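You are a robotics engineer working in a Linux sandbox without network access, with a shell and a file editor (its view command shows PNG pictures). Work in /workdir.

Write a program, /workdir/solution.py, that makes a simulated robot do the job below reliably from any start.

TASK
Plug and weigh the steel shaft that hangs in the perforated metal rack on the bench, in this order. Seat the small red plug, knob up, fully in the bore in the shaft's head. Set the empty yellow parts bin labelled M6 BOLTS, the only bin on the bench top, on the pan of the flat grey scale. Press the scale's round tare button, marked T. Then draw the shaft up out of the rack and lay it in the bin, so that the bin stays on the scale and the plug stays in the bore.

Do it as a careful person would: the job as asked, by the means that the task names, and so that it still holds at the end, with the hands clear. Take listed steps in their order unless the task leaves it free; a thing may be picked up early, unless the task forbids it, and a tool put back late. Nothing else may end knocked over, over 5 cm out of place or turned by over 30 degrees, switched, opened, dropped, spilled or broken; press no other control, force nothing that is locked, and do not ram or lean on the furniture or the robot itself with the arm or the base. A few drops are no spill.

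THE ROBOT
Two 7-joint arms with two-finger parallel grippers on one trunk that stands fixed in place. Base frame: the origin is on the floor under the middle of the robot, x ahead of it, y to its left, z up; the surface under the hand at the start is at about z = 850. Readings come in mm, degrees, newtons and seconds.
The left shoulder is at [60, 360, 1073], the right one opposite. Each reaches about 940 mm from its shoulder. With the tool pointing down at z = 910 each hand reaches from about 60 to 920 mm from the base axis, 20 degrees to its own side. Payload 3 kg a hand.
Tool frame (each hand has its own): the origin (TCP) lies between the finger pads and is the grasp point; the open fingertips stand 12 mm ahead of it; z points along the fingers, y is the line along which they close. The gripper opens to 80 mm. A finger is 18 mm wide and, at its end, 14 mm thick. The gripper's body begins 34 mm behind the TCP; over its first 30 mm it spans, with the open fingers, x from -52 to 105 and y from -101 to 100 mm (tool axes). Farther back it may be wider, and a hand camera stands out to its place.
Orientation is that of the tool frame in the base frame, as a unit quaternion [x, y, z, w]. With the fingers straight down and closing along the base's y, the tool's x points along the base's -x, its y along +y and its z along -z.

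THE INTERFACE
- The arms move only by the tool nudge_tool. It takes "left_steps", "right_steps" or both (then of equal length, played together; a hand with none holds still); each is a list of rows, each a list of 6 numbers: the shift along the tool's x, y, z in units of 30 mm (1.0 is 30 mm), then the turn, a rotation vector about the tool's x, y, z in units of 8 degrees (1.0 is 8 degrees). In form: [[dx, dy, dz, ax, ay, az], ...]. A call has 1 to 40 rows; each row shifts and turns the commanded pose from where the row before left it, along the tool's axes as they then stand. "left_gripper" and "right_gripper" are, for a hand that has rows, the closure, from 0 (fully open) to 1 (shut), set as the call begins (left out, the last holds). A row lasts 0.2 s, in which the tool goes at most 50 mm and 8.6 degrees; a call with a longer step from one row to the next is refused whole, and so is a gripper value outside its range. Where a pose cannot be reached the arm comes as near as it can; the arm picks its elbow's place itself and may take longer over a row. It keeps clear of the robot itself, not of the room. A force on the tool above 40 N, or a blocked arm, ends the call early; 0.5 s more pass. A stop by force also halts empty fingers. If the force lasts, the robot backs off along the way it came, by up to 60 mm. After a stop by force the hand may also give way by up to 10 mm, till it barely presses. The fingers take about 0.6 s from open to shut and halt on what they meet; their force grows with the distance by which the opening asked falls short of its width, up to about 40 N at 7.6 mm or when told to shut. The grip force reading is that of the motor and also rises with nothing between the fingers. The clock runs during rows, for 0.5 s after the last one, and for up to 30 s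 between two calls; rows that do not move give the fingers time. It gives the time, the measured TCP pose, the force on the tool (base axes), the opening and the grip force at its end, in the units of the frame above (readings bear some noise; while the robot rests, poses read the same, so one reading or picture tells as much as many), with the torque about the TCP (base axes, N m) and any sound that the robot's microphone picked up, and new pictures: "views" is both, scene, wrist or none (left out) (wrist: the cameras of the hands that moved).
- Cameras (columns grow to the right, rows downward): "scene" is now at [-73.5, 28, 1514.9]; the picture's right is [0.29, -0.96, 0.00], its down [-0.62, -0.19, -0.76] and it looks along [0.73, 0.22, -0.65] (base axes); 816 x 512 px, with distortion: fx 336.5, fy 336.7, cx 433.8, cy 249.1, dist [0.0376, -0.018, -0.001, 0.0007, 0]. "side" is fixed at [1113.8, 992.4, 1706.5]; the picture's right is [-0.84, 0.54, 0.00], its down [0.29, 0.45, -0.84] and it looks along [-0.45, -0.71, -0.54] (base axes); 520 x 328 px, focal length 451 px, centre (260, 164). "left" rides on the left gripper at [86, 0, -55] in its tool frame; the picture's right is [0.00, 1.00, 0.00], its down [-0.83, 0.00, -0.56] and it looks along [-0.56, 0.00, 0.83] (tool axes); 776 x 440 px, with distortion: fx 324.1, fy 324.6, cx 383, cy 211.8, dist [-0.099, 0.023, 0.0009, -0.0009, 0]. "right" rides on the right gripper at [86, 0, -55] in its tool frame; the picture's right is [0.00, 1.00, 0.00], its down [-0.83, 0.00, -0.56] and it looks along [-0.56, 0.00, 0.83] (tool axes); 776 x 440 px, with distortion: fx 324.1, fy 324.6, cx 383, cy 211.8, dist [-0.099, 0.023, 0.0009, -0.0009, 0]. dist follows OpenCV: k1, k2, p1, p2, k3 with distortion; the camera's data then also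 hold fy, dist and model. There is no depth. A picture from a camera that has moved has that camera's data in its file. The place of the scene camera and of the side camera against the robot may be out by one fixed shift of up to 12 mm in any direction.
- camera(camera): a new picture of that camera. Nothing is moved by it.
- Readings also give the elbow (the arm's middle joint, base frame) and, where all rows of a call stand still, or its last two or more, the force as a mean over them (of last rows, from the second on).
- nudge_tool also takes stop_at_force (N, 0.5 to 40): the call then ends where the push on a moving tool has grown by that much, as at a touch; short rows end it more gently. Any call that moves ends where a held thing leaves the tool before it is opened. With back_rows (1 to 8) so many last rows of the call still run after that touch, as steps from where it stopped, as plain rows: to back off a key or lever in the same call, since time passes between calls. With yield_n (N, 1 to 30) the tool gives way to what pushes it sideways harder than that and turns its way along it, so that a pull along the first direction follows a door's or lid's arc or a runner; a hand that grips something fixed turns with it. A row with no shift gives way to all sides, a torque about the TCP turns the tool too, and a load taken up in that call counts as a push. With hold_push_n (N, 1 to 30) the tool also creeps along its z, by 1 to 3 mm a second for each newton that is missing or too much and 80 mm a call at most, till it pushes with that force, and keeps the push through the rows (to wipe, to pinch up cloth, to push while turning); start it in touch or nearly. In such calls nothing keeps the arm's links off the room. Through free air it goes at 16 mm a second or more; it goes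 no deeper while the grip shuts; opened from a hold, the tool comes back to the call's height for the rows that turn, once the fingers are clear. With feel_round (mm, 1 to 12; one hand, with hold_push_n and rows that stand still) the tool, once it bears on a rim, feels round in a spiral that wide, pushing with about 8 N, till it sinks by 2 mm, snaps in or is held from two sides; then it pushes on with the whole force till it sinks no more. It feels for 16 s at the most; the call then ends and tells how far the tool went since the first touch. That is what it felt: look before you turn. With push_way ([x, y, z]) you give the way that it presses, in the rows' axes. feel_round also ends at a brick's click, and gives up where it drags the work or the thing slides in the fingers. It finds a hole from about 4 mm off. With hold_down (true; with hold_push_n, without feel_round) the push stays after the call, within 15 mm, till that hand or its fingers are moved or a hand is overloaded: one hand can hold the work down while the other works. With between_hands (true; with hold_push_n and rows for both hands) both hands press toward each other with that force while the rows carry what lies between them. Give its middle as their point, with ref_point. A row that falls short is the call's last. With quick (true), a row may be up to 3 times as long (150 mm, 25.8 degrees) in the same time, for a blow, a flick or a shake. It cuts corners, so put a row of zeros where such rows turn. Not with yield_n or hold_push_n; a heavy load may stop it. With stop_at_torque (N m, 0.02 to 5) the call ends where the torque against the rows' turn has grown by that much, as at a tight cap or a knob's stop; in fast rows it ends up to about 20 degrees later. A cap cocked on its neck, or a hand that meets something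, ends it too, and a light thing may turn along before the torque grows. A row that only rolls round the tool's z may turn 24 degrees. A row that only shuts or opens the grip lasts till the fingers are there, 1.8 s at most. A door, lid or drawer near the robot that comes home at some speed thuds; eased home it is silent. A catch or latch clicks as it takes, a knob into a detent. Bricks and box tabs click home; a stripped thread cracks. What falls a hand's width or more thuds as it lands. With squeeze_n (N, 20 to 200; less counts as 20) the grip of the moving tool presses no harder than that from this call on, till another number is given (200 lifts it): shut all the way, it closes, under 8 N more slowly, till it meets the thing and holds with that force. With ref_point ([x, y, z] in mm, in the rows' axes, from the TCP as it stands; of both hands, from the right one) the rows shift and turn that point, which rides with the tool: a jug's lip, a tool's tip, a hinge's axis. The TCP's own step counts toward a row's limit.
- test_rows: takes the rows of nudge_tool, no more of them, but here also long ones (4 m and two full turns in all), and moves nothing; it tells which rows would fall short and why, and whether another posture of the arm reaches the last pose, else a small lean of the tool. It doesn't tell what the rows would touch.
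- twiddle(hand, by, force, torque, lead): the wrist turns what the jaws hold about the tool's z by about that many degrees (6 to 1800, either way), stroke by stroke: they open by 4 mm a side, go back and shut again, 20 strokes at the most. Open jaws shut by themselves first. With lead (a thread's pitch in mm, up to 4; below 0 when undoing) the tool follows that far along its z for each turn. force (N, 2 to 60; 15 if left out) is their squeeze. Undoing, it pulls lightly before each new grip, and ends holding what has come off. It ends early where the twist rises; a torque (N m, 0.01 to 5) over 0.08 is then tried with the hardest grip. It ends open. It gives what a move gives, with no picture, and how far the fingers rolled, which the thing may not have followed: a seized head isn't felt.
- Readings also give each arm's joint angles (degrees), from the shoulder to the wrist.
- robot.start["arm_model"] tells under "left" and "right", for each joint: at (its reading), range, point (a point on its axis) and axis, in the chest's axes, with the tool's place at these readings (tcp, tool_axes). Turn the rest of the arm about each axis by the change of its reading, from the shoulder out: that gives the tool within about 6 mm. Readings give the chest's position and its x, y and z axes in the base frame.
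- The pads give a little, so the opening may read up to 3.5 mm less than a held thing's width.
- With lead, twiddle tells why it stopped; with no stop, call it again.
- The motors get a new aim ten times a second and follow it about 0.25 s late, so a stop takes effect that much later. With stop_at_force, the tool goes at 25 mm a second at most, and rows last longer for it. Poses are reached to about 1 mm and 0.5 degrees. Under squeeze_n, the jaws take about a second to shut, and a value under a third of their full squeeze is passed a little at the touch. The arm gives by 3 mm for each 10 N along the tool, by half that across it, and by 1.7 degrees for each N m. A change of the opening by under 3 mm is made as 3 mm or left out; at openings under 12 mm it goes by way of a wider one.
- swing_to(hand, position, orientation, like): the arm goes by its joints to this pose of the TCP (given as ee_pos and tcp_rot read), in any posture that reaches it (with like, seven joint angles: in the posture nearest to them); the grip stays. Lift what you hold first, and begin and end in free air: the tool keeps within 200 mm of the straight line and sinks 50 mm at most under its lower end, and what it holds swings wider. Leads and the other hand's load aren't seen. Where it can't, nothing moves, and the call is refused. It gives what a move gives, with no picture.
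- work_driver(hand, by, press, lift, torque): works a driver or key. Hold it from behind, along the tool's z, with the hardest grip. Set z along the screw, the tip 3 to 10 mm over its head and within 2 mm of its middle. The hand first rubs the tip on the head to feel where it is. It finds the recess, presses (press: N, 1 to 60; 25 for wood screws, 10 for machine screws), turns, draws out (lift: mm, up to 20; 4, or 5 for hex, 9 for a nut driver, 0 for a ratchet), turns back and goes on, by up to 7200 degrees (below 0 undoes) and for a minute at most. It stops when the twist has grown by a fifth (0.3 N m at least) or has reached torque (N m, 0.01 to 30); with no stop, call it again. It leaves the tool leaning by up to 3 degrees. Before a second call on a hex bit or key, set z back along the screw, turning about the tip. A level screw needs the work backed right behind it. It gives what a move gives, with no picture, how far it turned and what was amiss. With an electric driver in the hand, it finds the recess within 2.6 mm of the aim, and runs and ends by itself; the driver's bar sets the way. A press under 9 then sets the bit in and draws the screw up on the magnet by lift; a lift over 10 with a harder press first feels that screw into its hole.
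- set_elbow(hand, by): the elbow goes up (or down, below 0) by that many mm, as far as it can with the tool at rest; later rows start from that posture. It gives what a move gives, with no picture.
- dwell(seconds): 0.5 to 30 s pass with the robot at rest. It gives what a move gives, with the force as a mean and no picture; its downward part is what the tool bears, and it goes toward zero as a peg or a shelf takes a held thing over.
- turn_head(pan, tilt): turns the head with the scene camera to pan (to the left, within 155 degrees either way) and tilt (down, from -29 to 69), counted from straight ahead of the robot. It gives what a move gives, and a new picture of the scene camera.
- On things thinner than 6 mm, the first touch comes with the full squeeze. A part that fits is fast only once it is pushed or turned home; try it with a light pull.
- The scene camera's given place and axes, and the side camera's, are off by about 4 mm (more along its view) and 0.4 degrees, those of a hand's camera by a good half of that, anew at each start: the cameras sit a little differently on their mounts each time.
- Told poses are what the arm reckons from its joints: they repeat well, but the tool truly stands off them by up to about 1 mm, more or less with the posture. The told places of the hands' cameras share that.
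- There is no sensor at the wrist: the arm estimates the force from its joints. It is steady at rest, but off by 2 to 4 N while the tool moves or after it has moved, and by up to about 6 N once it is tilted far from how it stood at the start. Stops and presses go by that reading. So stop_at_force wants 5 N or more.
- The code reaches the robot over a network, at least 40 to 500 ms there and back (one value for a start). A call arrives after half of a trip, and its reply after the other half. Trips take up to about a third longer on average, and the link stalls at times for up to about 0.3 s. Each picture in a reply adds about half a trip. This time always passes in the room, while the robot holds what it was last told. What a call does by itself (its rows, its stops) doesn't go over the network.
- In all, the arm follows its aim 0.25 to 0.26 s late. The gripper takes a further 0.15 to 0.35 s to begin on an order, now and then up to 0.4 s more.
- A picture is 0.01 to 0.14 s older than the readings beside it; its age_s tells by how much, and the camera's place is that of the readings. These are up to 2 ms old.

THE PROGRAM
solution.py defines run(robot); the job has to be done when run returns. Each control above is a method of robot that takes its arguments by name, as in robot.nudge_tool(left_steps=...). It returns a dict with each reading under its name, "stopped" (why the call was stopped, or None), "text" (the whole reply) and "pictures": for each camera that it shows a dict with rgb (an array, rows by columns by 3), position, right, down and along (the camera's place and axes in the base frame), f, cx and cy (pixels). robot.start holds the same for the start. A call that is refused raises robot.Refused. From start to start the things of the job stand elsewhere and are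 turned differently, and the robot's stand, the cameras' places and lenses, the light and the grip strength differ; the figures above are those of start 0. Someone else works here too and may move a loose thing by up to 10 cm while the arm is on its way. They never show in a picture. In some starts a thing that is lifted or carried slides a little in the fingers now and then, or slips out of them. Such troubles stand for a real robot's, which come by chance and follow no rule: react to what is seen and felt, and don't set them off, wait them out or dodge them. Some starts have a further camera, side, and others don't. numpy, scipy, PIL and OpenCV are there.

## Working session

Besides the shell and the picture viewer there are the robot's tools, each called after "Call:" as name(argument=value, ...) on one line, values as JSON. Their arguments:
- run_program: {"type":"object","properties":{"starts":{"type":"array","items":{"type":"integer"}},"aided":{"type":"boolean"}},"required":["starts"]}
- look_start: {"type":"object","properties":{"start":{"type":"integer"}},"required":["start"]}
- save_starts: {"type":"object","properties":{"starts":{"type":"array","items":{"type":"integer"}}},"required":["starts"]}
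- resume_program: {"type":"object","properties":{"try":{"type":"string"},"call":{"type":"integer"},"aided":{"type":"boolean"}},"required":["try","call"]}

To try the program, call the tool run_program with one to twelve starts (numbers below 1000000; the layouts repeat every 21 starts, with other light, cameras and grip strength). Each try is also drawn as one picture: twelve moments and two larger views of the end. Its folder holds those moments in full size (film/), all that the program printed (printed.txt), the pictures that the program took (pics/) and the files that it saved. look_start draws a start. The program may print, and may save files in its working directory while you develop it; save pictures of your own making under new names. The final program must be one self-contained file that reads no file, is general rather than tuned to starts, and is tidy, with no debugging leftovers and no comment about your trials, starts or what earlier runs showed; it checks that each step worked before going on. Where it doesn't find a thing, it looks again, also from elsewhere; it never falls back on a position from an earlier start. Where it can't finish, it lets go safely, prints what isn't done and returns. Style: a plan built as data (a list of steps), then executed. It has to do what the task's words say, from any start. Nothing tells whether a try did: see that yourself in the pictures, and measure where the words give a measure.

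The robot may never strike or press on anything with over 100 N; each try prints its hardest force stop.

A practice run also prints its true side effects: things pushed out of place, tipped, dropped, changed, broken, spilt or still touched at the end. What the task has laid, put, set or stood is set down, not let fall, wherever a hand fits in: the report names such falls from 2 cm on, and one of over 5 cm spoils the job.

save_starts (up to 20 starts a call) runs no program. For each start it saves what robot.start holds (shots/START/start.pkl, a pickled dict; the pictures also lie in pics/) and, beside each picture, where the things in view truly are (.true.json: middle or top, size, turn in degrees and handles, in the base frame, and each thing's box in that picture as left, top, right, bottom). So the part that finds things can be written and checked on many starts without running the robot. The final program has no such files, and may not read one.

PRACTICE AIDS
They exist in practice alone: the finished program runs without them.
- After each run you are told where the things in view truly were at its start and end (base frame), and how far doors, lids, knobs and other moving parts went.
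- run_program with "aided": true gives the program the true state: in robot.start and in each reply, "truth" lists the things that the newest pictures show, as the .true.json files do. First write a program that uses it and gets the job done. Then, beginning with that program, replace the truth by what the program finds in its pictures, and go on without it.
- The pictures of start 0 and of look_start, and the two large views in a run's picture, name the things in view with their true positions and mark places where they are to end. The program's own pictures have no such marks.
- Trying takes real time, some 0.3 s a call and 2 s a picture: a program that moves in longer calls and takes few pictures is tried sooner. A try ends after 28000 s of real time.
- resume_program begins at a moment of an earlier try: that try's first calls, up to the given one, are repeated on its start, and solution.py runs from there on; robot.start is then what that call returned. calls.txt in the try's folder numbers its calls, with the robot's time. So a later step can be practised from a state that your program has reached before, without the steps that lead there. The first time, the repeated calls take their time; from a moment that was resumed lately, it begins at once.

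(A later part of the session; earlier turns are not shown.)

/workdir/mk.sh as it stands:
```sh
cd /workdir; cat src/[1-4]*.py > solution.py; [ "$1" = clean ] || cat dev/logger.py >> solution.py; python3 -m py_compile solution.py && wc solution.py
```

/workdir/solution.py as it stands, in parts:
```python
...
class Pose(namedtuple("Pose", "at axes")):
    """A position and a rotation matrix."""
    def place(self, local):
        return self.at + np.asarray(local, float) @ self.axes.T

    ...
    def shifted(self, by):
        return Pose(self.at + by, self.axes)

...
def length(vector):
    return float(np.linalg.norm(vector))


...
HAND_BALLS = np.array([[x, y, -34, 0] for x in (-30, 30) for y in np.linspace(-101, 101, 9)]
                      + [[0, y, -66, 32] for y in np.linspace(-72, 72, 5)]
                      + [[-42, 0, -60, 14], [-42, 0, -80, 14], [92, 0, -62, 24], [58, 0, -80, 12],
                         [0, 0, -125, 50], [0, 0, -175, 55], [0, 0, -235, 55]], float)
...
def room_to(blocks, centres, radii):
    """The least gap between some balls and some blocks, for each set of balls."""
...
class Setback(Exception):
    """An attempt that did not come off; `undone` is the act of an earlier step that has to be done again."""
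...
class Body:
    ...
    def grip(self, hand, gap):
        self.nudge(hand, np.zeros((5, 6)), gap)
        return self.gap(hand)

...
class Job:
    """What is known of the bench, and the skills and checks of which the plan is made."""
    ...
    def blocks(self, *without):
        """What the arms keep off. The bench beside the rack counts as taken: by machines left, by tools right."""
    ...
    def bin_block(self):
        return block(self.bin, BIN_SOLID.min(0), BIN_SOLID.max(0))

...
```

```bash
cd /workdir && cat > dev/pocket.py <<'EOF'

# ---- test hook: let the plug go once over the pocket between bin, scale and rack
_carry = Job.carry
_dropped = []
def _drop(self, hand, way, gaps, name, **o):
    if name == "plug" and not _dropped and length((way[-1].at - self.bore.at)[:2]) < 30:
        _dropped.append(1)
        rng = np.random.default_rng(int(self.bore.at[0] * 1000) % 9973)
        for _ in range(200):
            at = self.bore.at + [-55 - rng.uniform(35, 85), rng.uniform(-108, -30), 0]
            if room_to([self.bin_block()], np.r_[at[:2], 867][None], 0) > 22:
                break
        pose = Pose(np.r_[at[:2], way[-1].at[2]], way[-1].axes)
        low = pose
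        while low.at[2] > 900 and room_to(self.blocks("shaft"), low.shifted(-5 * Z).place(HAND_BALLS[:, :3]), HAND_BALLS[:, 3]) > 12:
            low = low.shifted(-5 * Z)
        _carry(self, hand, [*way[:-1], pose, low], gaps, name, **o)
        self.body.grip(hand, 30); self.body.grip(hand, 30); self.holding = None
        raise Setback(f"hook: dropped at {(low.at - self.bore.at).round()}")
    _carry(self, hand, way, gaps, name, **o)
Job.carry = _drop
EOF
sh mk.sh && cat dev/pocket.py >> solution.py && python3 -m py_compile solution.py && cat dev/logger.py | head -80; cat sm.sh lg.sh
```

```text
 1636  9851 81992 solution.py


# ---- dev logger
import sys, time, traceback
np.set_printoptions(precision=1, suppress=True, linewidth=220)
_LOG = open("log.txt", "w")
_T = {}
_N = [0]
def _log(*a):
    print(*a, file=_LOG, flush=True)
def _p(p):
    if p is None: return "None"
    return f"{p.at} yaw {p.yaw:.1f}" + ("" if p.lean < 0.3 else f" lean {p.lean:.1f}")
_NAMES = {'red bore plug': 'plug', 'steel shaft': 'shaft', 'yellow parts bin': 'bin', 'kitchen scale pan': 'pan'}
def _truth(r):
    for t in r.get("truth") or []:
        n = _NAMES.get(t.get("name"))
        if n:
            v = (np.round(t.get("centre", t.get("top")), 1).tolist(), t.get("yaw"), t.get("tilt"))
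            old = _T.get(n)
            if old is None or length(np.array(old[0]) - v[0]) > 0.9 or abs((old[1] or 0) - (v[1] or 0)) > 1:
                _log("          TRUE", n, *v)
                _T[n] = v
_call = Body.call
def _logged(self, control, **a):
    if not _N[0]: _truth(self.robot.start)
    _N[0] += 1
    try:
        r = _call(self, control, **a)
    except Setback as e:
        _log("  REFUSED", control, e); raise
    who = [f.name for f in traceback.extract_stack()[:-1] if f.name not in ("call", "nudge", "follow", "run", "perform", "<module>", "wrapped", "_logged", "<lambda>")][-3:]
    h = a.get("hand") or next((k[:-6] for k in a if k.endswith("_steps")), None)
    s = f"{_N[0]:3d} t={self.readings.get('clock', 0):.0f} {'>'.join(who)}"
    if control == "test_rows":
        s += " test " + str(r.get(h + " hand would fall short", "ok"))[:230]
    elif h:
        p = self.pose(h)
        s += f" {h[0]} {p.at} F{np.array(r[h + '_force'])} g{r[h + '_finger_gap']}"
        if control == "swing_to": s += f" dJ{abs(self.joints(h) - a["like"]).max():.0f}"
        else: s += " |J" + ",".join(f"{v:.0f}" for v in self.joints(h)) + "|"
        if r["stopped"]: s += " STOP " + r["stopped"][:110]
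        i = r["text"].find("heard")
        if i >= 0: s += " " + r["text"][i:i + 60].split("\n")[0]
    else:
        s += f" {control} {a}"
    _log(s); _truth(r)
    return r
Body.call = _logged
def _wrap(name):
    f = globals()[name]
    def wrapped(*a, **k):
        t = time.process_time(); r = f(*a, **k)
        _log(f"      {name} -> {_p(r) if isinstance(r, Pose) else r} ({time.process_time() - t:.1f}s)")
        return r
    globals()[name] = wrapped
for _n in [n for n in list(globals()) if n.startswith(("find_", "refit_")) or n in ("text_width", "shows_laid_plug")]:
    _wrap(_n)
_best = best_pose
def best_pose(fits, least):
    if fits: _log(f"        share {max(f.share for f in fits):.2f}/{least}")
    return _best(fits, least)
_choose = Body.choose
def _chosen(self, options, *a, **k):
    t = time.process_time(); r = _choose(self, options, *a, **k)
    if r is None or r.choice is not None:
        _log(f"      choose({len(options)}) ->", r and (r.hand, round(r.score), " ".join(f"{k}={v:.0f}" if isinstance(v, (float, int)) else f"{k}={v.yaw:.0f}/{v.lean:.0f}@{v.at}" if isinstance(v, Pose) else f"{k}={v}" for k, v in r.choice._asdict().items())), f"({time.process_time() - t:.1f}s)")
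    return r
Body.choose = _chosen
_print = print
def print(*a, **k):
    _print(*a, **k)
    if "file" not in k: _print("!!!", *a, file=_LOG, flush=True)
# sm.sh prefix : one summary per run
for d in runs/$1*; do echo "== $d $(grep -c . $d/log.txt) lines; $(grep -E '^ *[0-9]+ t=' $d/log.txt | tail -1 | cut -c1-10)"; grep -E '!!!|REFUSED|test row|-> None \(|thud|left the tool|STOP.*(40|block)' $d/log.txt | grep -v -E 'choose\(|!!! Done' | sed -E 's/\|J[^|]*\|//; s/F\[[^]]*\]//; s/ +/ /g' | cut -c1-200 | head -${2:-12}; done
# lg.sh run [from] [to]: log without swings
sed -E "$([ -z "$J" ] && echo "s/ \|J[^|]*\|//;")"'s/_run_code>//; s/STOP stopped in row [0-9]+ \((left|right) hand\): /STOP /; s/the force on the tool changed by as much as was asked.*( heard: click)?/touch\1/; s/ camera \{.camera.: / /' runs/$1/log.txt | grep -v -E 'travel>swing .* dJ[0-9]$|swing>swing .* dJ[0-9]$' | awk -v a=${2:-0} -v b=${3:-9999} '/^ *[0-9]+ t=/{n=$1} n>=a&&n<=b' | cut -c1-170
```

Call:
run_program(starts=[0,2,3,5,7,8,9,10,13,14,16,18])

```text
start 0: the program ran to its end; ended at 446 s after 201 calls; force stops 0; side effects: none; picture: runs/042_start0/film.png
truly, at the start (base frame, mm): red bore plug middle [637.0, -281.0, 867.0], turned -26.0 degrees; shaft bore at A4 top [800.0, 182.0, 999.0], turned -90.0 degrees; yellow parts bin middle [603.0, 329.0, 893.0], turned 172.0 degrees; kitchen scale pan top [623.0, -30.0, 868.0], turned -90.0 degrees; kitchen scale tare button middle [519.0, -85.0, 869.0], slid to -0.0 (shut 0.0, open 2.0); steel shaft middle [800.0, 182.0, 948.0], turned -16.0 degrees; kitchen scale middle [605.0, -30.0, 859.0], turned -90.0 degrees
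truly, at the end (base frame, mm): red bore plug middle [624.0, 70.0, 900.0], turned 4.0 degrees; shaft bore at A4 top [624.0, 29.0, 895.0], turned -2.0 degrees; yellow parts bin middle [634.0, -30.0, 911.0], turned -180.0 degrees; kitchen scale pan top [623.0, -30.0, 868.0], turned -90.0 degrees; kitchen scale tare button middle [519.0, -85.0, 869.0], slid to -0.0 (shut 0.0, open 2.0); steel shaft middle [624.0, -22.0, 889.0], turned 10.0 degrees
truly, parts that move: kitchen scale tare button slides from 0 (shut) to 2 (open) mm: -0 at the start, -0 to 1.6 on the way, -0 at the end; clamp wedge bolt slides from 0 (shut) to 72 (open) mm: 0 at the start, 0 to 0 on the way, 0 at the end; right bench drawer slides from 0 (shut) to 340 (open) mm: 0 at the start, 0 to 0 on the way, 0 at the end; left bench drawer slides from 0 (shut) to 340 (open) mm: 0 at the start, 0 to 0 on the way, 0 at the end; leak tester start button slides from 0 (shut) to 4 (open) mm: -0 at the start, -0 to -0 on the way, -0 at the end; leak tester power switch turns from 0 (shut) to 90 (open) degrees: 0 at the start, 0 to 0 on the way, 0 at the end
seat the plug in the shaft's bore: hook: dropped at [-139.  -42. -101.]
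lay the shaft in the bin: the shaft is not in the hand
Done.

start 2: the program ran to its end; ended at 475 s after 241 calls; force stops 0; side effects: none; picture: runs/042_start2/film.png
truly, at the start (base frame, mm): red bore plug middle [495.0, -231.0, 867.0], turned 2.0 degrees; shaft bore at A4 top [650.0, 232.0, 999.0], turned -90.0 degrees; yellow parts bin middle [455.0, 274.0, 893.0], turned -3.0 degrees; kitchen scale pan top [473.0, 20.0, 868.0], turned -90.0 degrees; kitchen scale tare button middle [369.0, -35.0, 869.0], slid to -0.0 (shut 0.0, open 2.0); steel shaft middle [650.0, 232.0, 948.0], turned -16.0 degrees; kitchen scale middle [455.0, 20.0, 859.0], turned -90.0 degrees
truly, at the end (base frame, mm): red bore plug middle [534.0, 137.0, 867.0], turned 12.0 degrees; shaft bore at A4 top [650.0, 232.0, 999.0], turned -90.0 degrees; yellow parts bin middle [432.0, 484.0, 893.0], turned -3.0 degrees; kitchen scale pan top [473.0, 20.0, 868.0], turned -90.0 degrees; kitchen scale tare button middle [369.0, -35.0, 869.0], slid to -0.0 (shut 0.0, open 2.0); steel shaft middle [650.0, 232.0, 948.0], turned -16.0 degrees
truly, parts that move: kitchen scale tare button slides from 0 (shut) to 2 (open) mm: -0 at the start, -0 to -0 on the way, -0 at the end; clamp wedge bolt slides from 0 (shut) to 72 (open) mm: 0 at the start, 0 to 0 on the way, 0 at the end; right bench drawer slides from 0 (shut) to 340 (open) mm: 0 at the start, 0 to 0 on the way, 0 at the end; leak tester start button slides from 0 (shut) to 4 (open) mm: -0 at the start, -0 to -0 on the way, -0 at the end; left bench drawer slides from 0 (shut) to 340 (open) mm: 0 at the start, 0 to 0 on the way, 0 at the end; leak tester power switch turns from 0 (shut) to 90 (open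) degrees: 0 at the start, 0 to 0 on the way, 0 at the end; laser marker door turns from 0 (shut) to 115 (open) degrees: 0 at the start, 0 to 0 on the way, 0 at the end
seat the plug in the shaft's bore: hook: dropped at [-112. -105. -101.]
seat the plug in the shaft's bore: the fingers met something on their way down to the plug
seat the plug in the shaft's bore: the fingers met something on their way down to the plug
seat the plug in the shaft's bore: the fingers met something on their way down to the plug
seat the plug in the shaft's bore: the fingers met something on their way down to the plug
seat the plug in the shaft's bore: the fingers met something on their way down to the plug
seat the plug in the shaft's bore: the fingers met something on their way down to the plug
seat the plug in the shaft's bore: the fingers met something on their way down to the plug
seat the plug in the shaft's bore: the fingers met something on their way down to the plug
seat the plug in the shaft's bore: the fingers met something on their way down to the plug
seat the plug in the shaft's bore: the fingers met something on their way down to the plug
seat the plug in the shaft's bore: the fingers met something on their way down to the plug
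seat the plug in the shaft's bore: the fingers met something on their way down to the plug
seat the plug in the shaft's bore: the fingers met something on their way down to the plug
Not done: seat the plug in the shaft's bore; set the bin on the scale; press the tare button; lay the shaft in the bin

start 3: the program ran to its end; ended at 558 s after 279 calls; force stops 0; side effects: none; picture: runs/042_start3/film.png
truly, at the start (base frame, mm): red bore plug middle [509.0, -323.0, 867.0], turned -33.0 degrees; shaft bore at A4 top [700.0, 282.0, 999.0], turned -90.0 degrees; yellow parts bin middle [522.0, 392.0, 893.0], turned 25.0 degrees; kitchen scale pan top [523.0, 70.0, 868.0], turned -90.0 degrees; kitchen scale tare button middle [419.0, 15.0, 869.0], slid to -0.0 (shut 0.0, open 2.0); steel shaft middle [700.0, 282.0, 948.0], turned -16.0 degrees
truly, at the end (base frame, mm): red bore plug middle [519.0, 71.0, 884.0], turned -19.0 degrees; shaft bore at A4 top [700.0, 282.0, 999.0], turned -90.0 degrees; yellow parts bin middle [473.0, 624.0, 893.0], turned 25.0 degrees; kitchen scale pan top [523.0, 70.0, 868.0], turned -90.0 degrees; kitchen scale tare button middle [419.0, 15.0, 869.0], slid to -0.0 (shut 0.0, open 2.0); steel shaft middle [700.0, 282.0, 948.0], turned -16.0 degrees
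truly, parts that move: kitchen scale tare button slides from 0 (shut) to 2 (open) mm: -0 at the start, -0 to -0 on the way, -0 at the end; clamp wedge bolt slides from 0 (shut) to 72 (open) mm: 0 at the start, 0 to 0 on the way, 0 at the end; right bench drawer slides from 0 (shut) to 340 (open) mm: 0 at the start, 0 to 0 on the way, 0 at the end; left bench drawer slides from 0 (shut) to 340 (open) mm: 0 at the start, 0 to 0 on the way, 0 at the end; leak tester start button slides from 0 (shut) to 4 (open) mm: -0 at the start, -0 to -0 on the way, -0 at the end; leak tester power switch turns from 0 (shut) to 90 (open) degrees: 0 at the start, 0 to 0 on the way, 0 at the end
seat the plug in the shaft's bore: hook: dropped at [-115.  -34. -101.]
seat the plug in the shaft's bore: the plug is not where it was
seat the plug in the shaft's bore: the plug is not where it was
seat the plug in the shaft's bore: the plug is not where it was
seat the plug in the shaft's bore: the plug is not where it was
seat the plug in the shaft's bore: the plug is not where it was
seat the plug in the shaft's bore: the plug is not where it was
seat the plug in the shaft's bore: the plug is not where it was
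seat the plug in the shaft's bore: the plug is not where it was
seat the plug in the shaft's bore: the plug is not where it was
seat the plug in the shaft's bore: the plug is not where it was
seat the plug in the shaft's bore: the plug is not where it was
seat the plug in the shaft's bore: the plug is not where it was
Not done: seat the plug in the shaft's bore; set the bin on the scale; press the tare button; lay the shaft in the bin

start 5: the program ran to its end; ended at 270 s after 153 calls; force stops 0; side effects: none; picture: runs/042_start5/film.png
truly, at the start (base frame, mm): red bore plug middle [418.0, -255.0, 867.0], turned -40.0 degrees; shaft bore at A4 top [600.0, 82.0, 999.0], turned -90.0 degrees; yellow parts bin middle [418.0, 252.0, 893.0], turned -150.0 degrees; kitchen scale pan top [423.0, -130.0, 868.0], turned -90.0 degrees; kitchen scale tare button middle [319.0, -185.0, 869.0], slid to -0.0 (shut 0.0, open 2.0); steel shaft middle [600.0, 82.0, 948.0], turned -16.0 degrees; clamp wedge bolt middle [770.0, 440.0, 1138.0], slid to 0.0 (shut 0.0, open 72.0); red sealing clamp middle [841.0, 550.0, 1232.0], turned to 100.0 degrees (shut 0.0, open 100.0); kitchen scale middle [405.0, -130.0, 859.0], turned -90.0 degrees
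truly, at the end (base frame, mm): red bore plug middle [429.0, -37.0, 899.0], turned -3.0 degrees; shaft bore at A4 top [429.0, -77.0, 895.0], turned -6.0 degrees; yellow parts bin middle [432.0, -138.0, 911.0], turned 179.0 degrees; kitchen scale pan top [423.0, -130.0, 868.0], turned -90.0 degrees; kitchen scale tare button middle [319.0, -185.0, 869.0], slid to -0.0 (shut 0.0, open 2.0); steel shaft middle [428.0, -128.0, 890.0], turned 3.0 degrees
truly, parts that move: kitchen scale tare button slides from 0 (shut) to 2 (open) mm: -0 at the start, -0 to 1.7 on the way, -0 at the end; clamp wedge bolt slides from 0 (shut) to 72 (open) mm: 0 at the start, 0 to 0 on the way, 0 at the end; red sealing clamp turns from 0 (shut) to 100 (open) degrees: 100 at the start, 100 to 100 on the way, 100 at the end; right bench drawer slides from 0 (shut) to 340 (open) mm: 0 at the start, 0 to 0 on the way, 0 at the end; leak tester start button slides from 0 (shut) to 4 (open) mm: -0 at the start, -0 to -0 on the way, -0 at the end; left bench drawer slides from 0 (shut) to 340 (open) mm: 0 at the start, 0 to 0 on the way, 0 at the end; leak tester power switch turns from 0 (shut) to 90 (open) degrees: 0 at the start, 0 to 0 on the way, 0 at the end
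seat the plug in the shaft's bore: hook: dropped at [-101.  -78.  -76.]
Done.

start 7: the program ran to its end; ended at 373 s after 209 calls; force stops 0; side effects: none; picture: runs/042_start7/film.png
truly, at the start (base frame, mm): red bore plug middle [768.0, -379.0, 867.0], turned 122.0 degrees; shaft bore at A4 top [900.0, 182.0, 999.0], turned -90.0 degrees; yellow parts bin middle [716.0, 215.0, 893.0], turned -19.0 degrees; kitchen scale pan top [723.0, -30.0, 868.0], turned -90.0 degrees; kitchen scale tare button middle [619.0, -85.0, 869.0], slid to -0.0 (shut 0.0, open 2.0); steel shaft middle [900.0, 182.0, 948.0], turned -16.0 degrees; kitchen scale middle [705.0, -30.0, 859.0], turned -90.0 degrees
truly, at the end (base frame, mm): red bore plug middle [723.0, 66.0, 899.0], turned -178.0 degrees; shaft bore at A4 top [723.0, 26.0, 895.0], turned -1.0 degrees; yellow parts bin middle [733.0, -28.0, 911.0], turned -179.0 degrees; kitchen scale pan top [723.0, -30.0, 868.0], turned -90.0 degrees; kitchen scale tare button middle [619.0, -85.0, 869.0], slid to -0.0 (shut 0.0, open 2.0); steel shaft middle [724.0, -25.0, 889.0], turned 10.0 degrees
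truly, parts that move: kitchen scale tare button slides from 0 (shut) to 2 (open) mm: -0 at the start, -0 to 1.6 on the way, -0 at the end; clamp wedge bolt slides from 0 (shut) to 72 (open) mm: 0 at the start, 0 to 0 on the way, 0 at the end; right bench drawer slides from 0 (shut) to 340 (open) mm: 0 at the start, 0 to 0 on the way, 0 at the end; left bench drawer slides from 0 (shut) to 340 (open) mm: 0 at the start, 0 to 0 on the way, 0 at the end; leak tester start button slides from 0 (shut) to 4 (open) mm: -0 at the start, -0 to -0 on the way, -0 at the end; leak tester power switch turns from 0 (shut) to 90 (open) degrees: 0 at the start, 0 to 0 on the way, 0 at the end; laser marker door turns from 0 (shut) to 115 (open) degrees: 0 at the start, 0 to 0 on the way, 0 at the end; laser marker start button slides from 0 (shut) to 4 (open) mm: -0 at the start, -0 to -0 on the way, -0 at the end
seat the plug in the shaft's bore: hook: dropped at [-103.  -78.  -86.]
Done.

start 8: the program ran to its end; ended at 380 s after 205 calls; force stops 0; side effects: none; picture: runs/042_start8/film.png
truly, at the start (base frame, mm): red bore plug middle [506.0, -214.0, 867.0], turned -104.0 degrees; shaft bore at A4 top [800.0, 282.0, 999.0], turned -90.0 degrees; yellow parts bin middle [609.0, 309.0, 893.0], turned -152.0 degrees; kitchen scale pan top [623.0, 70.0, 868.0], turned -90.0 degrees; kitchen scale tare button middle [519.0, 15.0, 869.0], slid to -0.0 (shut 0.0, open 2.0); steel shaft middle [800.0, 282.0, 948.0], turned -16.0 degrees; kitchen scale middle [605.0, 70.0, 859.0], turned -90.0 degrees
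truly, at the end (base frame, mm): red bore plug middle [624.0, 165.0, 899.0], turned 9.0 degrees; shaft bore at A4 top [625.0, 125.0, 895.0], turned -1.0 degrees; yellow parts bin middle [636.0, 73.0, 911.0], turned -179.0 degrees; kitchen scale pan top [623.0, 70.0, 868.0], turned -90.0 degrees; kitchen scale tare button middle [519.0, 15.0, 869.0], slid to -0.0 (shut 0.0, open 2.0); steel shaft middle [627.0, 74.0, 889.0], turned 11.0 degrees
truly, parts that move: kitchen scale tare button slides from 0 (shut) to 2 (open) mm: -0 at the start, -0 to 1.6 on the way, -0 at the end; clamp wedge bolt slides from 0 (shut) to 72 (open) mm: 0 at the start, 0 to 0 on the way, 0 at the end; right bench drawer slides from 0 (shut) to 340 (open) mm: 0 at the start, 0 to 0 on the way, 0 at the end; left bench drawer slides from 0 (shut) to 340 (open) mm: 0 at the start, 0 to 0 on the way, 0 at the end; leak tester start button slides from 0 (shut) to 4 (open) mm: -0 at the start, -0 to -0 on the way, -0 at the end; leak tester power switch turns from 0 (shut) to 90 (open) degrees: 0 at the start, 0 to 0 on the way, 0 at the end
seat the plug in the shaft's bore: hook: dropped at [-111. -105. -101.]
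Done.

start 9: the program ran to its end; ended at 331 s after 180 calls; force stops 0; side effects: none; picture: runs/042_start9/film.png
truly, at the start (base frame, mm): red bore plug middle [335.0, -274.0, 867.0], turned 65.0 degrees; shaft bore at A4 top [550.0, 232.0, 999.0], turned -90.0 degrees; yellow parts bin middle [357.0, 329.0, 893.0], turned -163.0 degrees; kitchen scale pan top [373.0, 20.0, 868.0], turned -90.0 degrees; kitchen scale tare button middle [269.0, -35.0, 869.0], slid to -0.0 (shut 0.0, open 2.0); steel shaft middle [550.0, 232.0, 948.0], turned -16.0 degrees; clamp wedge bolt middle [720.0, 590.0, 1138.0], slid to 0.0 (shut 0.0, open 72.0); inspection stamp middle [805.0, -55.0, 887.0], turned -90.0 degrees; black jar lid middle [870.0, -130.0, 934.0], turned -90.0 degrees; kitchen scale middle [355.0, 20.0, 859.0], turned -90.0 degrees
truly, at the end (base frame, mm): red bore plug middle [372.0, 117.0, 899.0], turned -175.0 degrees; shaft bore at A4 top [372.0, 76.0, 895.0], turned -4.0 degrees; yellow parts bin middle [382.0, 17.0, 911.0], turned 180.0 degrees; kitchen scale pan top [373.0, 20.0, 868.0], turned -90.0 degrees; kitchen scale tare button middle [269.0, -35.0, 869.0], slid to -0.0 (shut 0.0, open 2.0); steel shaft middle [373.0, 25.0, 890.0], turned 4.0 degrees
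truly, parts that move: kitchen scale tare button slides from 0 (shut) to 2 (open) mm: -0 at the start, -0 to 1.7 on the way, -0 at the end; clamp wedge bolt slides from 0 (shut) to 72 (open) mm: 0 at the start, 0 to 0 on the way, 0 at the end; right bench drawer slides from 0 (shut) to 340 (open) mm: 0 at the start, 0 to 0 on the way, 0 at the end; left bench drawer slides from 0 (shut) to 340 (open) mm: 0 at the start, 0 to 0 on the way, 0 at the end; leak tester start button slides from 0 (shut) to 4 (open) mm: -0 at the start, -0 to -0 on the way, -0 at the end; leak tester power switch turns from 0 (shut) to 90 (open) degrees: 0 at the start, 0 to 0 on the way, 0 at the end
seat the plug in the shaft's bore: hook: dropped at [-109.  -44. -101.]
Done.

start 10: the program ran to its end; ended at 446 s after 205 calls; force stops 0; side effects: none; picture: runs/042_start10/film.png
truly, at the start (base frame, mm): red bore plug middle [445.0, -156.0, 867.0], turned -141.0 degrees; shaft bore at A4 top [750.0, 232.0, 999.0], turned -90.0 degrees; yellow parts bin middle [572.0, 330.0, 893.0], turned 180.0 degrees; kitchen scale pan top [573.0, 20.0, 868.0], turned -90.0 degrees; kitchen scale tare button middle [469.0, -35.0, 869.0], slid to -0.0 (shut 0.0, open 2.0); steel shaft middle [750.0, 232.0, 948.0], turned -16.0 degrees; kitchen scale middle [555.0, 20.0, 859.0], turned -90.0 degrees
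truly, at the end (base frame, mm): red bore plug middle [582.0, -76.0, 900.0], turned 14.0 degrees; shaft bore at A4 top [582.0, -35.0, 895.0], turned 178.0 degrees; yellow parts bin middle [585.0, 17.0, 911.0], turned 0.0 degrees; kitchen scale pan top [573.0, 20.0, 868.0], turned -90.0 degrees; kitchen scale tare button middle [469.0, -35.0, 869.0], slid to -0.0 (shut 0.0, open 2.0); steel shaft middle [582.0, 15.0, 889.0], turned -170.0 degrees
truly, parts that move: kitchen scale tare button slides from 0 (shut) to 2 (open) mm: -0 at the start, -0 to 1.6 on the way, -0 at the end; clamp wedge bolt slides from 0 (shut) to 72 (open) mm: 0 at the start, 0 to 0 on the way, 0 at the end; right bench drawer slides from 0 (shut) to 340 (open) mm: 0 at the start, 0 to 0 on the way, 0 at the end; left bench drawer slides from 0 (shut) to 340 (open) mm: 0 at the start, 0 to 0 on the way, 0 at the end; leak tester start button slides from 0 (shut) to 4 (open) mm: -0 at the start, -0 to -0 on the way, -0 at the end; leak tester power switch turns from 0 (shut) to 90 (open) degrees: 0 at the start, 0 to 0 on the way, 0 at the end
seat the plug in the shaft's bore: hook: dropped at [-95. -43. -81.]
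seat the plug in the shaft's bore: the bin is not in the hand
set the bin on the scale: the bin is not in the hand
Done.

start 13: the program ran to its end; ended at 197 s after 95 calls; force stops 0; side effects: none; picture: runs/042_start13/film.png
truly, at the start (base frame, mm): red bore plug middle [581.0, -452.0, 867.0], turned 100.0 degrees; shaft bore at A4 top [750.0, -68.0, 999.0], turned -90.0 degrees; yellow parts bin middle [565.0, -41.0, 893.0], turned 3.0 degrees; kitchen scale pan top [573.0, -280.0, 868.0], turned -90.0 degrees; kitchen scale tare button middle [469.0, -335.0, 869.0], slid to -0.0 (shut 0.0, open 2.0); steel shaft middle [750.0, -68.0, 948.0], turned -16.0 degrees; kitchen scale middle [555.0, -280.0, 859.0], turned -90.0 degrees
truly, at the end (base frame, mm): red bore plug middle [625.0, -121.0, 870.0], turned 133.0 degrees; shaft bore at A4 top [750.0, -68.0, 999.0], turned -90.0 degrees; yellow parts bin middle [565.0, -41.0, 893.0], turned 3.0 degrees; kitchen scale pan top [573.0, -280.0, 868.0], turned -90.0 degrees; kitchen scale tare button middle [469.0, -335.0, 869.0], slid to -0.0 (shut 0.0, open 2.0); steel shaft middle [750.0, -68.0, 948.0], turned -16.0 degrees
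truly, parts that move: kitchen scale tare button slides from 0 (shut) to 2 (open) mm: -0 at the start, -0 to -0 on the way, -0 at the end; clamp wedge bolt slides from 0 (shut) to 72 (open) mm: 0 at the start, 0 to 0 on the way, 0 at the end; right bench drawer slides from 0 (shut) to 340 (open) mm: 0 at the start, 0 to 0 on the way, 0 at the end
seat the plug in the shaft's bore: hook: dropped at [-127.  -51. -101.]
seat the plug in the shaft's bore: no arm can take the plug
seat the plug in the shaft's bore: no arm can take the plug
seat the plug in the shaft's bore: no arm can take the plug
seat the plug in the shaft's bore: no arm can take the plug
seat the plug in the shaft's bore: no arm can take the plug
seat the plug in the shaft's bore: no arm can take the plug
seat the plug in the shaft's bore: no arm can take the plug
seat the plug in the shaft's bore: no arm can take the plug
seat the plug in the shaft's bore: no arm can take the plug
seat the plug in the shaft's bore: no arm can take the plug
seat the plug in the shaft's bore: no arm can take the plug
seat the plug in the shaft's bore: no arm can take the plug
seat the plug in the shaft's bore: no arm can take the plug
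Not done: seat the plug in the shaft's bore; set the bin on the scale; press the tare button; lay the shaft in the bin

start 14: the program ran to its end; ended at 263 s after 144 calls; force stops 1, the hardest at 43 N; side effects: none; picture: runs/042_start14/film.png
truly, at the start (base frame, mm): red bore plug middle [575.0, -367.0, 867.0], turned 157.0 degrees; shaft bore at A4 top [750.0, 82.0, 999.0], turned -90.0 degrees; yellow parts bin middle [523.0, 196.0, 893.0], turned 55.0 degrees; kitchen scale pan top [573.0, -130.0, 868.0], turned -90.0 degrees; kitchen scale tare button middle [469.0, -185.0, 869.0], slid to -0.0 (shut 0.0, open 2.0); steel shaft middle [750.0, 82.0, 948.0], turned -16.0 degrees; clamp wedge bolt middle [920.0, 440.0, 1138.0], slid to 0.0 (shut 0.0, open 72.0); kitchen scale middle [555.0, -130.0, 859.0], turned -90.0 degrees
truly, at the end (base frame, mm): red bore plug middle [578.0, -223.0, 899.0], turned 174.0 degrees; shaft bore at A4 top [578.0, -182.0, 895.0], turned -179.0 degrees; yellow parts bin middle [574.0, -122.0, 911.0], turned 3.0 degrees; kitchen scale pan top [573.0, -130.0, 868.0], turned -90.0 degrees; kitchen scale tare button middle [469.0, -185.0, 869.0], slid to -0.0 (shut 0.0, open 2.0); steel shaft middle [577.0, -132.0, 890.0], turned -153.0 degrees
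truly, parts that move: kitchen scale tare button slides from 0 (shut) to 2 (open) mm: -0 at the start, -0 to 1.6 on the way, -0 at the end; clamp wedge bolt slides from 0 (shut) to 72 (open) mm: 0 at the start, 0 to 0 on the way, 0 at the end; right bench drawer slides from 0 (shut) to 340 (open) mm: 0 at the start, 0 to 0 on the way, 0 at the end; left bench drawer slides from 0 (shut) to 340 (open) mm: 0 at the start, 0 to 0 on the way, 0 at the end
seat the plug in the shaft's bore: hook: dropped at [-136.  -80. -131.]
lay the shaft in the bin: the shaft is not held right
Done.

start 16: the program ran to its end; ended at 273 s after 148 calls; force stops 0; side effects: none; picture: runs/042_start16/film.png
truly, at the start (base frame, mm): red bore plug middle [523.0, -723.0, 867.0], turned -149.0 degrees; shaft bore at A4 top [750.0, -168.0, 999.0], turned -90.0 degrees; yellow parts bin middle [533.0, -90.0, 893.0], turned 46.0 degrees; kitchen scale pan top [573.0, -380.0, 868.0], turned -90.0 degrees; kitchen scale tare button middle [469.0, -435.0, 869.0], slid to -0.0 (shut 0.0, open 2.0); steel shaft middle [750.0, -168.0, 948.0], turned -16.0 degrees; kitchen scale middle [555.0, -380.0, 859.0], turned -90.0 degrees
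truly, at the end (base frame, mm): red bore plug middle [562.0, -471.0, 899.0], turned -176.0 degrees; shaft bore at A4 top [563.0, -431.0, 895.0], turned -180.0 degrees; yellow parts bin middle [579.0, -373.0, 911.0], turned 1.0 degrees; kitchen scale pan top [573.0, -380.0, 868.0], turned -90.0 degrees; kitchen scale tare button middle [469.0, -435.0, 869.0], slid to -0.0 (shut 0.0, open 2.0); steel shaft middle [563.0, -380.0, 890.0], turned -153.0 degrees
truly, parts that move: kitchen scale tare button slides from 0 (shut) to 2 (open) mm: -0 at the start, -0 to 1.7 on the way, -0 at the end; clamp wedge bolt slides from 0 (shut) to 72 (open) mm: 0 at the start, 0 to 0 on the way, 0 at the end; right bench drawer slides from 0 (shut) to 340 (open) mm: 0 at the start, 0 to 0 on the way, 0 at the end; left bench drawer slides from 0 (shut) to 340 (open) mm: 0 at the start, 0 to 0 on the way, 0 at the end; leak tester start button slides from 0 (shut) to 4 (open) mm: -0 at the start, -0 to -0 on the way, -0 at the end; leak tester power switch turns from 0 (shut) to 90 (open) degrees: 0 at the start, 0 to 0 on the way, 0 at the end
seat the plug in the shaft's bore: hook: dropped at [-110. -102. -101.]
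Done.

start 18: the program ran to its end; ended at 391 s after 190 calls; force stops 0; side effects: none; picture: runs/042_start18/film.png
truly, at the start (base frame, mm): red bore plug middle [368.0, -259.0, 867.0], turned 34.0 degrees; shaft bore at A4 top [600.0, 282.0, 999.0], turned -90.0 degrees; yellow parts bin middle [409.0, 344.0, 893.0], turned 21.0 degrees; kitchen scale pan top [423.0, 70.0, 868.0], turned -90.0 degrees; kitchen scale tare button middle [319.0, 15.0, 869.0], slid to -0.0 (shut 0.0, open 2.0); steel shaft middle [600.0, 282.0, 948.0], turned -16.0 degrees; kitchen scale middle [405.0, 70.0, 859.0], turned -90.0 degrees; clamp wedge bolt middle [770.0, 640.0, 1138.0], slid to 0.0 (shut 0.0, open 72.0)
truly, at the end (base frame, mm): red bore plug middle [427.0, -18.0, 899.0], turned -168.0 degrees; shaft bore at A4 top [426.0, 23.0, 895.0], turned 179.0 degrees; yellow parts bin middle [433.0, 74.0, 911.0], turned 0.0 degrees; kitchen scale pan top [423.0, 70.0, 868.0], turned -90.0 degrees; kitchen scale tare button middle [319.0, 15.0, 869.0], slid to -0.0 (shut 0.0, open 2.0); steel shaft middle [425.0, 73.0, 889.0], turned -169.0 degrees
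truly, parts that move: kitchen scale tare button slides from 0 (shut) to 2 (open) mm: -0 at the start, -0 to 1.7 on the way, -0 at the end; clamp wedge bolt slides from 0 (shut) to 72 (open) mm: 0 at the start, 0 to 0 on the way, 0 at the end; right bench drawer slides from 0 (shut) to 340 (open) mm: 0 at the start, 0 to 0 on the way, 0 at the end; leak tester start button slides from 0 (shut) to 4 (open) mm: -0 at the start, -0 to -0 on the way, -0 at the end; left bench drawer slides from 0 (shut) to 340 (open) mm: 0 at the start, 0 to 0 on the way, 0 at the end; leak tester power switch turns from 0 (shut) to 90 (open) degrees: 0 at the start, 0 to 0 on the way, 0 at the end
seat the plug in the shaft's bore: hook: dropped at [-120.  -90. -101.]
Done.
```

```bash
cd /workdir && sh lg.sh 042_start2 25 110 | cut -c1-190 | head -120
```

```text
 25 t=44 seat_plug>take_plug>feel l [ 494.6 -230.5  885.6] F[-0.5 -0.8 -1. ] g49.9
 26 t=47 take_plug>grasp>grip l [ 494.6 -230.4  885.5] F[ 0.1 -0.5 -0.4] g10.9
 27 t=52 _drop>carry>move l [537.5 127.9 936.5] F[ 0.9  0.  -1. ] g10.9
 28 t=54 seat_plug>_drop>grip l [537.5 128.1 936.7] F[ 0.3 -0.1 -0.9] g30.0
 29 t=55 seat_plug>_drop>grip l [537.5 128.1 936.7] F[ 0.2 -0.1 -1. ] g30.0
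!!! seat the plug in the shaft's bore: hook: dropped at [-112. -105. -101.]
 30 t=57 attempt>make_safe>rise l [ 538.1  128.6 1066.8] F[-0.6 -0.2 -1.6] g30.0
 33 t=64 views>overview>head_picture turn_head {'pan': 7.4, 'tilt': 50.4}
 36 t=67 close_up>inspect>picture 'left'}
      find_plug_on_shaft -> None (0.1s)
        share 0.90/0.55
      find_loose_plug -> [535.3 120.1 862.6] yaw 102.4 lean 76.0 (0.6s)
 40 t=74 close_up>inspect>picture 'left'}
        share 0.97/0.65
      find_bin -> [455.1 272.3 850. ] yaw -92.9 (0.1s)
      choose(0) -> None (0.0s)
      choose(448) -> None (0.6s)
      choose(0) -> None (0.0s)
      choose(448) -> None (0.6s)
      choose(96) -> None (0.2s)
      choose(400) -> None (0.5s)
      choose(144) -> None (0.3s)
      choose(656) -> None (0.8s)
      choose(936) -> ('left', 8, 'wall=0 spin=0 tilt=-15 goal=-93/0@[432.3 485.3 850. ] sweep=0 under_way=None higher=35') (3.6s)
 42 t=87 move_bin>begin>can_follow test ok
 43 t=88 make_room>move_bin>move l [460.7 392.2 975.2] F[1.  0.4 0.4] g60.1
 44 t=88 make_room>move_bin>picture 'left'}
        share 0.91/0.4
      refit_bin -> [455.2 273.5 850. ] yaw -92.8 (0.0s)
 45 t=90 make_room>move_bin>move l [462.1 392.5 956.4] F[ 1.6  0.8 -0.5] g60.1
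 46 t=93 make_room>move_bin>feel l [461.1 392.2 921.5] F[ 0.1 -0.2  1.1] g60.1
 47 t=95 move_bin>grasp>grip l [461.1 392.3 921.6] F[ 0.8 -0.5  0.5] g2.7
 48 t=99 _drop>carry>move l [438.8 605.4 936.5] F[-0.7 -1.1 -2.1] g2.7
 49 t=101 move_bin>settle>feel l [437.9 605.6 922.2] F[ 1.   0.2 -1.6] g2.7 STOP touch
 50 t=102 move_bin>settle>feel l [438.  605.8 921.8] F[ 1.4 -0.2 -1.5] g2.7 STOP touch
 51 t=104 move_bin>release>grip l [438.3 604.6 921.8] F[ 0.7 -0.3  1.4] g35.9
 52 t=106 make_room>move_bin>rise l [437.8 604.4 966.6] F[ 1.  -1.3  1.8] g35.9
 53 t=107 make_room>move_bin>move l [ 438.3  605.5 1051.5] F[ 0.  -2.1 -0.3] g35.9
      choose(448) -> None (0.6s)
      choose(448) -> None (0.6s)
      choose(448) -> None (0.6s)
      choose(448) -> None (0.7s)
      choose(400) -> ('right', 1, 'hold=9/132@[-4.1  1.9 22. ] pick=0 goal=pan put=180 lean=76 steep=0 slant=0') (1.0s)
 59 t=123 hover_over_plug>begin>can_follow test ok
 60 t=124 approach_plug>hover_over_plug>move r [529.5 139.2 906.2] F[ 0.7  0.3 -1.8] g49.9
 61 t=124 approach_plug>hover_over_plug>picture 'right'}
        share 0.80/0.55
      find_loose_plug -> [538.5 118.5 862.6] yaw 100.6 lean 76.0 (0.7s)
 62 t=126 approach_plug>hover_over_plug>move r [533.2 137.9 905.7] F[ 0.4  1.7 -1.9] g49.9
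 63 t=126 approach_plug>hover_over_plug>picture 'right'}
        share 0.79/0.55
      find_loose_plug -> [538.7 118.5 862.6] yaw 100.9 lean 76.0 (0.6s)
 64 t=128 seat_plug>take_plug>move r [533.3 138.2 897.9] F[-0.5  0.9 -1.4] g49.9
 65 t=130 seat_plug>take_plug>feel r [532.6 139.1 877.4] F[ 0.2  2.2 -0.6] g49.9 STOP touch
!!! seat the plug in the shaft's bore: the fingers met something on their way down to the plug
 66 t=132 attempt>make_safe>rise r [ 533.   138.9 1007.1] F[ 0.3  1.3 -3.1] g49.9
 69 t=136 close_up>inspect>picture 'right'}
        share 0.91/0.55
      find_loose_plug -> [536.8 119.9 862.6] yaw 99.2 lean 76.0 (0.6s)
      choose(448) -> None (0.5s)
      choose(448) -> None (0.6s)
      choose(448) -> None (0.6s)
      choose(448) -> None (0.6s)
      choose(400) -> ('right', -7, 'hold=10/131@[-4.1  2.  21.9] pick=0 goal=pan put=180 lean=76 steep=0 slant=0') (1.0s)
 72 t=146 hover_over_plug>begin>can_follow test ok
 73 t=148 approach_plug>hover_over_plug>move r [531.8 140.2 905.8] F[0.7 0.6 0. ] g49.9
 74 t=148 approach_plug>hover_over_plug>picture 'right'}
        share 0.78/0.55
      find_loose_plug -> [538.3 118.9 862.6] yaw 101.0 lean 76.0 (0.7s)
 75 t=150 approach_plug>hover_over_plug>move r [532.  138.5 905.9] F[0.2 1.7 0.9] g49.9
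 76 t=150 approach_plug>hover_over_plug>picture 'right'}
        share 0.78/0.55
      find_loose_plug -> [538.4 118.8 862.6] yaw 101.0 lean 76.0 (0.7s)
 77 t=152 seat_plug>take_plug>move r [533.  138.  898.1] F[-0.3  1.4  0.3] g49.9
 78 t=154 seat_plug>take_plug>feel r [532.8 138.8 878.7] F[1.9 2.6 0.1] g49.9 STOP touch
!!! seat the plug in the shaft's bore: the fingers met something on their way down to the plug
 79 t=156 attempt>make_safe>rise r [ 532.7  137.8 1008.6] F[1.  0.3 0.2] g49.9
 84 t=166 close_up>inspect>picture 'left'}
        share 0.92/0.55
      find_loose_plug -> [538.  118.8 862.6] yaw 100.0 lean 76.0 (0.7s)
      choose(448) -> None (0.6s)
      choose(448) -> None (0.6s)
      choose(448) -> None (0.5s)
      choose(448) -> None (0.6s)
      choose(384) -> ('right', -15, 'hold=10/131@[-4.1  2.  21.9] pick=0 goal=pan put=180 lean=76 steep=0 slant=0') (0.7s)
 89 t=181 hover_over_plug>begin>can_follow test ok
 90 t=183 approach_plug>hover_over_plug>move r [532.2 138.  906.3] F[ 0.4  1.9 -2.1] g49.9
 91 t=183 approach_plug>hover_over_plug>picture 'right'}
        share 0.80/0.55
      find_loose_plug -> [538.6 118.6 862.6] yaw 100.7 lean 76.0 (0.7s)
 92 t=185 seat_plug>take_plug>move r [533.2 138.9 897.2] F[-1.6  1.3 -1.2] g49.9
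 93 t=186 seat_plug>take_plug>move r [533.2 138.  897.3] F[-0.7  1.5 -1.4] g49.9
 94 t=188 seat_plug>take_plug>feel r [532.3 139.1 877.7] F[ 0.1  1.6 -0.5] g49.9 STOP touch
!!! seat the plug in the shaft's bore: the fingers met something on their way down to the plug
 95 t=190 attempt>make_safe>rise r [ 532.1  139.  1007.7] F[1.5 1.5 0.3] g49.9
 98 t=194 close_up>inspect>picture 'right'}
        share 0.90/0.55
      find_loose_plug -> [535.8 118.5 862.6] yaw 100.2 lean 76.0 (0.6s)
      choose(448) -> None (0.5s)
      choose(448) -> None (0.6s)
      choose(448) -> None (0.6s)
      choose(448) -> None (0.6s)
      choose(368) -> ('right', -18, 'hold=10/131@[-4.1  2.  21.9] pick=0 goal=pan put=180 lean=76 steep=0 slant=0') (0.7s)
101 t=204 hover_over_plug>begin>can_follow test ok
102 t=205 approach_plug>hover_over_plug>move r [530.6 138.4 906. ] F[ 2.   0.4 -0.7] g49.9
103 t=205 approach_plug>hover_over_plug>picture 'right'}
        share 0.79/0.55
      find_loose_plug -> [538.  118.8 862.6] yaw 101.0 lean 76.0 (0.7s)
104 t=207 approach_plug>hover_over_plug>move r [532.4 138.5 905.9] F[ 2.2  0.2 -1.6] g49.9
105 t=207 approach_plug>hover_over_plug>picture 'right'}
        share 0.78/0.55
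      find_loose_plug -> [538.3 118.9 862.6] yaw 101.2 lean 76.0 (0.8s)
106 t=209 seat_plug>take_plug>move r [532.5 137.6 897.5] F[0.  0.1 0.3] g49.9
107 t=212 seat_plug>take_plug>feel r [532.6 140.  877.1] F[ 0.9  0.3 -0.8] g49.9 STOP touch
!!! seat the plug in the shaft's bore: the fingers met something on their way down to the plug
108 t=213 attempt>make_safe>rise r [ 532.4  140.3 1007.8] F[ 0.4  2.5 -1.2] g49.9
```

```bash
cd /workdir && sh lg.sh 042_start3 55 125 | cut -c1-190 | head -130
```

```text
 56 t=135 hover_over_plug>begin>can_follow test ok
 57 t=137 approach_plug>hover_over_plug>move r [548.9 217.3 906. ] F[0.6 0.2 0. ] g49.9
 58 t=137 approach_plug>hover_over_plug>picture 'right'}
      find_plug_on_shaft -> None (0.1s)
        share 0.62/0.55
      find_loose_plug -> [587.5 243.5 862.6] yaw -49.0 lean 76.0 (0.5s)
 59 t=140 approach_plug>hover_over_plug>move r [552.1 216.8 907.1] F[-0.3  1.2 -0.6] g49.9
 60 t=140 approach_plug>hover_over_plug>picture 'right'}
      find_plug_on_shaft -> None (0.1s)
        share 0.62/0.55
      find_loose_plug -> [588.1 243.6 862.6] yaw -47.8 lean 76.0 (0.5s)
 61 t=142 seat_plug>take_plug>move r [564.4 219.4 897.9] F[-1.   2.   0.2] g49.9
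 62 t=145 seat_plug>take_plug>feel r [597.7 230.5 872.8] F[-1.   1.7  0.9] g49.9
 63 t=147 take_plug>grasp>grip r [597.6 230.5 872.9] F[-1.   1.6  0.8] g37.3
 64 t=150 _drop>carry>move r [520.3  69.3 919.6] F[0.7 1.6 0.6] g37.3
 65 t=154 seat_plug>settle>feel r [520.3  71.8 890.9] F[0.  0.9 0.8] g37.3 STOP touch
 66 t=155 seat_plug>settle>feel r [520.2  71.6 890.9] F[0.  1.4 0.2] g37.3 STOP touch
 67 t=157 seat_plug>release>grip r [520.2  71.6 890.9] F[ 0.1  1.4 -0.3] g50.4
 68 t=159 attempt>seat_plug>rise r [520.5  71.5 920.6] F[-1.3  1.4 -0.1] g50.4
 69 t=160 attempt>seat_plug>move r [519.   70.1 990.8] F[ 0.2  0.  -1.1] g50.4
 74 t=170 close_up>inspect>picture 'left'}
        share 0.86/0.55
      find_loose_plug -> [518.7  87.3 880.6] yaw -94.1 lean 76.0 (0.6s)
      choose(448) -> ('right', 17, 'hold=-180/126@[-4.9  0.  21.5] pick=0 goal=spot put=-49 lean=22 steep=0 slant=0') (1.6s)
 79 t=182 hover_over_plug>begin>can_follow test ok
 80 t=184 approach_plug>hover_over_plug>move r [516.9  66.7 924.2] F[-1.3  1.  -1.3] g50.4
 81 t=184 approach_plug>hover_over_plug>picture 'right'}
        share 0.96/0.55
      find_loose_plug -> [518.9  58.4 893.3] yaw 86.5 lean 126.5 (0.6s)
 82 t=187 seat_plug>approach_plug>rise r [516.9  67.  990.7] F[ 0.9 -0.1 -0.8] g50.4
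      choose(224) -> ('left', 10, 'hold=-180/87@[-6.   0.  17.6] pick=0 goal=spot put=176 lean=76 steep=0 slant=0') (1.2s)
 87 t=198 hover_over_plug>begin>can_follow test ok
 88 t=200 approach_plug>hover_over_plug>move l [520.1  75.9 921.1] F[-1.3  0.2  1.6] g49.9
 89 t=200 approach_plug>hover_over_plug>picture 'left'}
        share 0.86/0.55
      find_loose_plug -> [520.4  90.1 880.6] yaw -94.5 lean 76.0 (0.8s)
 90 t=204 seat_plug>approach_plug>rise l [520.2  75.  987.7] F[0.  1.7 0.2] g49.9
!!! seat the plug in the shaft's bore: the plug is not where it was
 91 t=206 attempt>make_safe>rise l [ 520.1   76.2 1097.9] F[-2.1  0.1  0.6] g49.9
 95 t=214 close_up>inspect>picture 'right'}
        share 0.93/0.55
      find_loose_plug -> [521.1  87.  880.6] yaw -94.5 lean 76.0 (0.5s)
      choose(448) -> ('right', 16, 'hold=-180/126@[-4.9  0.  21.5] pick=0 goal=spot put=-5 lean=22 steep=0 slant=0') (1.6s)
 98 t=222 hover_over_plug>begin>can_follow test ok
 99 t=224 approach_plug>hover_over_plug>move r [519.2  67.1 923.8] F[-0.3  1.7  1.2] g50.4
100 t=224 approach_plug>hover_over_plug>picture 'right'}
        share 0.96/0.55
      find_loose_plug -> [519.   58.1 893.3] yaw 87.3 lean 126.5 (0.7s)
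101 t=227 seat_plug>approach_plug>rise r [518.9  66.9 990.2] F[ 0.3 -0.1 -1.4] g50.4
      choose(224) -> ('right', 10, 'hold=0/98@[-5.9  0.  18.8] pick=0 goal=spot put=132 lean=76 steep=0 slant=0') (1.1s)
103 t=231 hover_over_plug>begin>can_follow test ok
104 t=233 approach_plug>hover_over_plug>move r [519.5  76.  920.7] F[-1.4  0.1 -1. ] g50.4
105 t=233 approach_plug>hover_over_plug>picture 'right'}
        share 0.89/0.55
      find_loose_plug -> [520.7  87.7 880.6] yaw -94.7 lean 76.0 (0.6s)
106 t=236 seat_plug>approach_plug>rise r [519.8  75.8 987.2] F[ 2.3  2.1 -1.3] g50.4
!!! seat the plug in the shaft's bore: the plug is not where it was
107 t=238 attempt>make_safe>rise r [ 519.    75.4 1097.5] F[ 1.1  0.8 -0.9] g50.4
109 t=240 close_up>inspect>picture 'right'}
        share 0.93/0.55
      find_loose_plug -> [521.1  87.7 880.6] yaw -94.5 lean 76.0 (0.5s)
      choose(448) -> ('right', 16, 'hold=-180/126@[-4.9  0.  21.5] pick=0 goal=spot put=-4 lean=22 steep=0 slant=0') (1.6s)
112 t=247 hover_over_plug>begin>can_follow test ok
113 t=249 approach_plug>hover_over_plug>move r [519.6  68.1 925.2] F[ 0.3  2.3 -1.1] g50.4
114 t=249 approach_plug>hover_over_plug>picture 'right'}
        share 0.96/0.55
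      find_loose_plug -> [519.1  58.1 893.3] yaw 88.1 lean 126.5 (0.6s)
115 t=252 seat_plug>approach_plug>rise r [519.8  67.8 990.8] F[ 0.2  1.2 -1.6] g50.4
      choose(224) -> ('right', 11, 'hold=0/87@[-6.   0.  17.6] pick=0 goal=spot put=133 lean=76 steep=0 slant=0') (1.1s)
117 t=256 hover_over_plug>begin>can_follow test ok
118 t=258 approach_plug>hover_over_plug>move r [519.2  75.9 921.3] F[ 0.1  1.6 -2.1] g50.4
119 t=258 approach_plug>hover_over_plug>picture 'right'}
        share 0.91/0.55
      find_loose_plug -> [520.9  87.5 880.6] yaw -94.7 lean 76.0 (0.7s)
120 t=261 seat_plug>approach_plug>rise r [519.   75.5 987.4] F[ 1.   1.3 -1.3] g50.4
!!! seat the plug in the shaft's bore: the plug is not where it was
121 t=263 attempt>make_safe>rise r [ 519.3   75.6 1097.9] F[ 0.2  0.8 -0.7] g50.4
123 t=264 close_up>inspect>picture 'right'}
        share 0.93/0.55
      find_loose_plug -> [521.   87.7 880.6] yaw -94.5 lean 76.0 (0.6s)
      choose(448) -> ('right', 16, 'hold=-180/126@[-4.9  0.  21.5] pick=0 goal=spot put=-5 lean=22 steep=0 slant=0') (1.6s)
```

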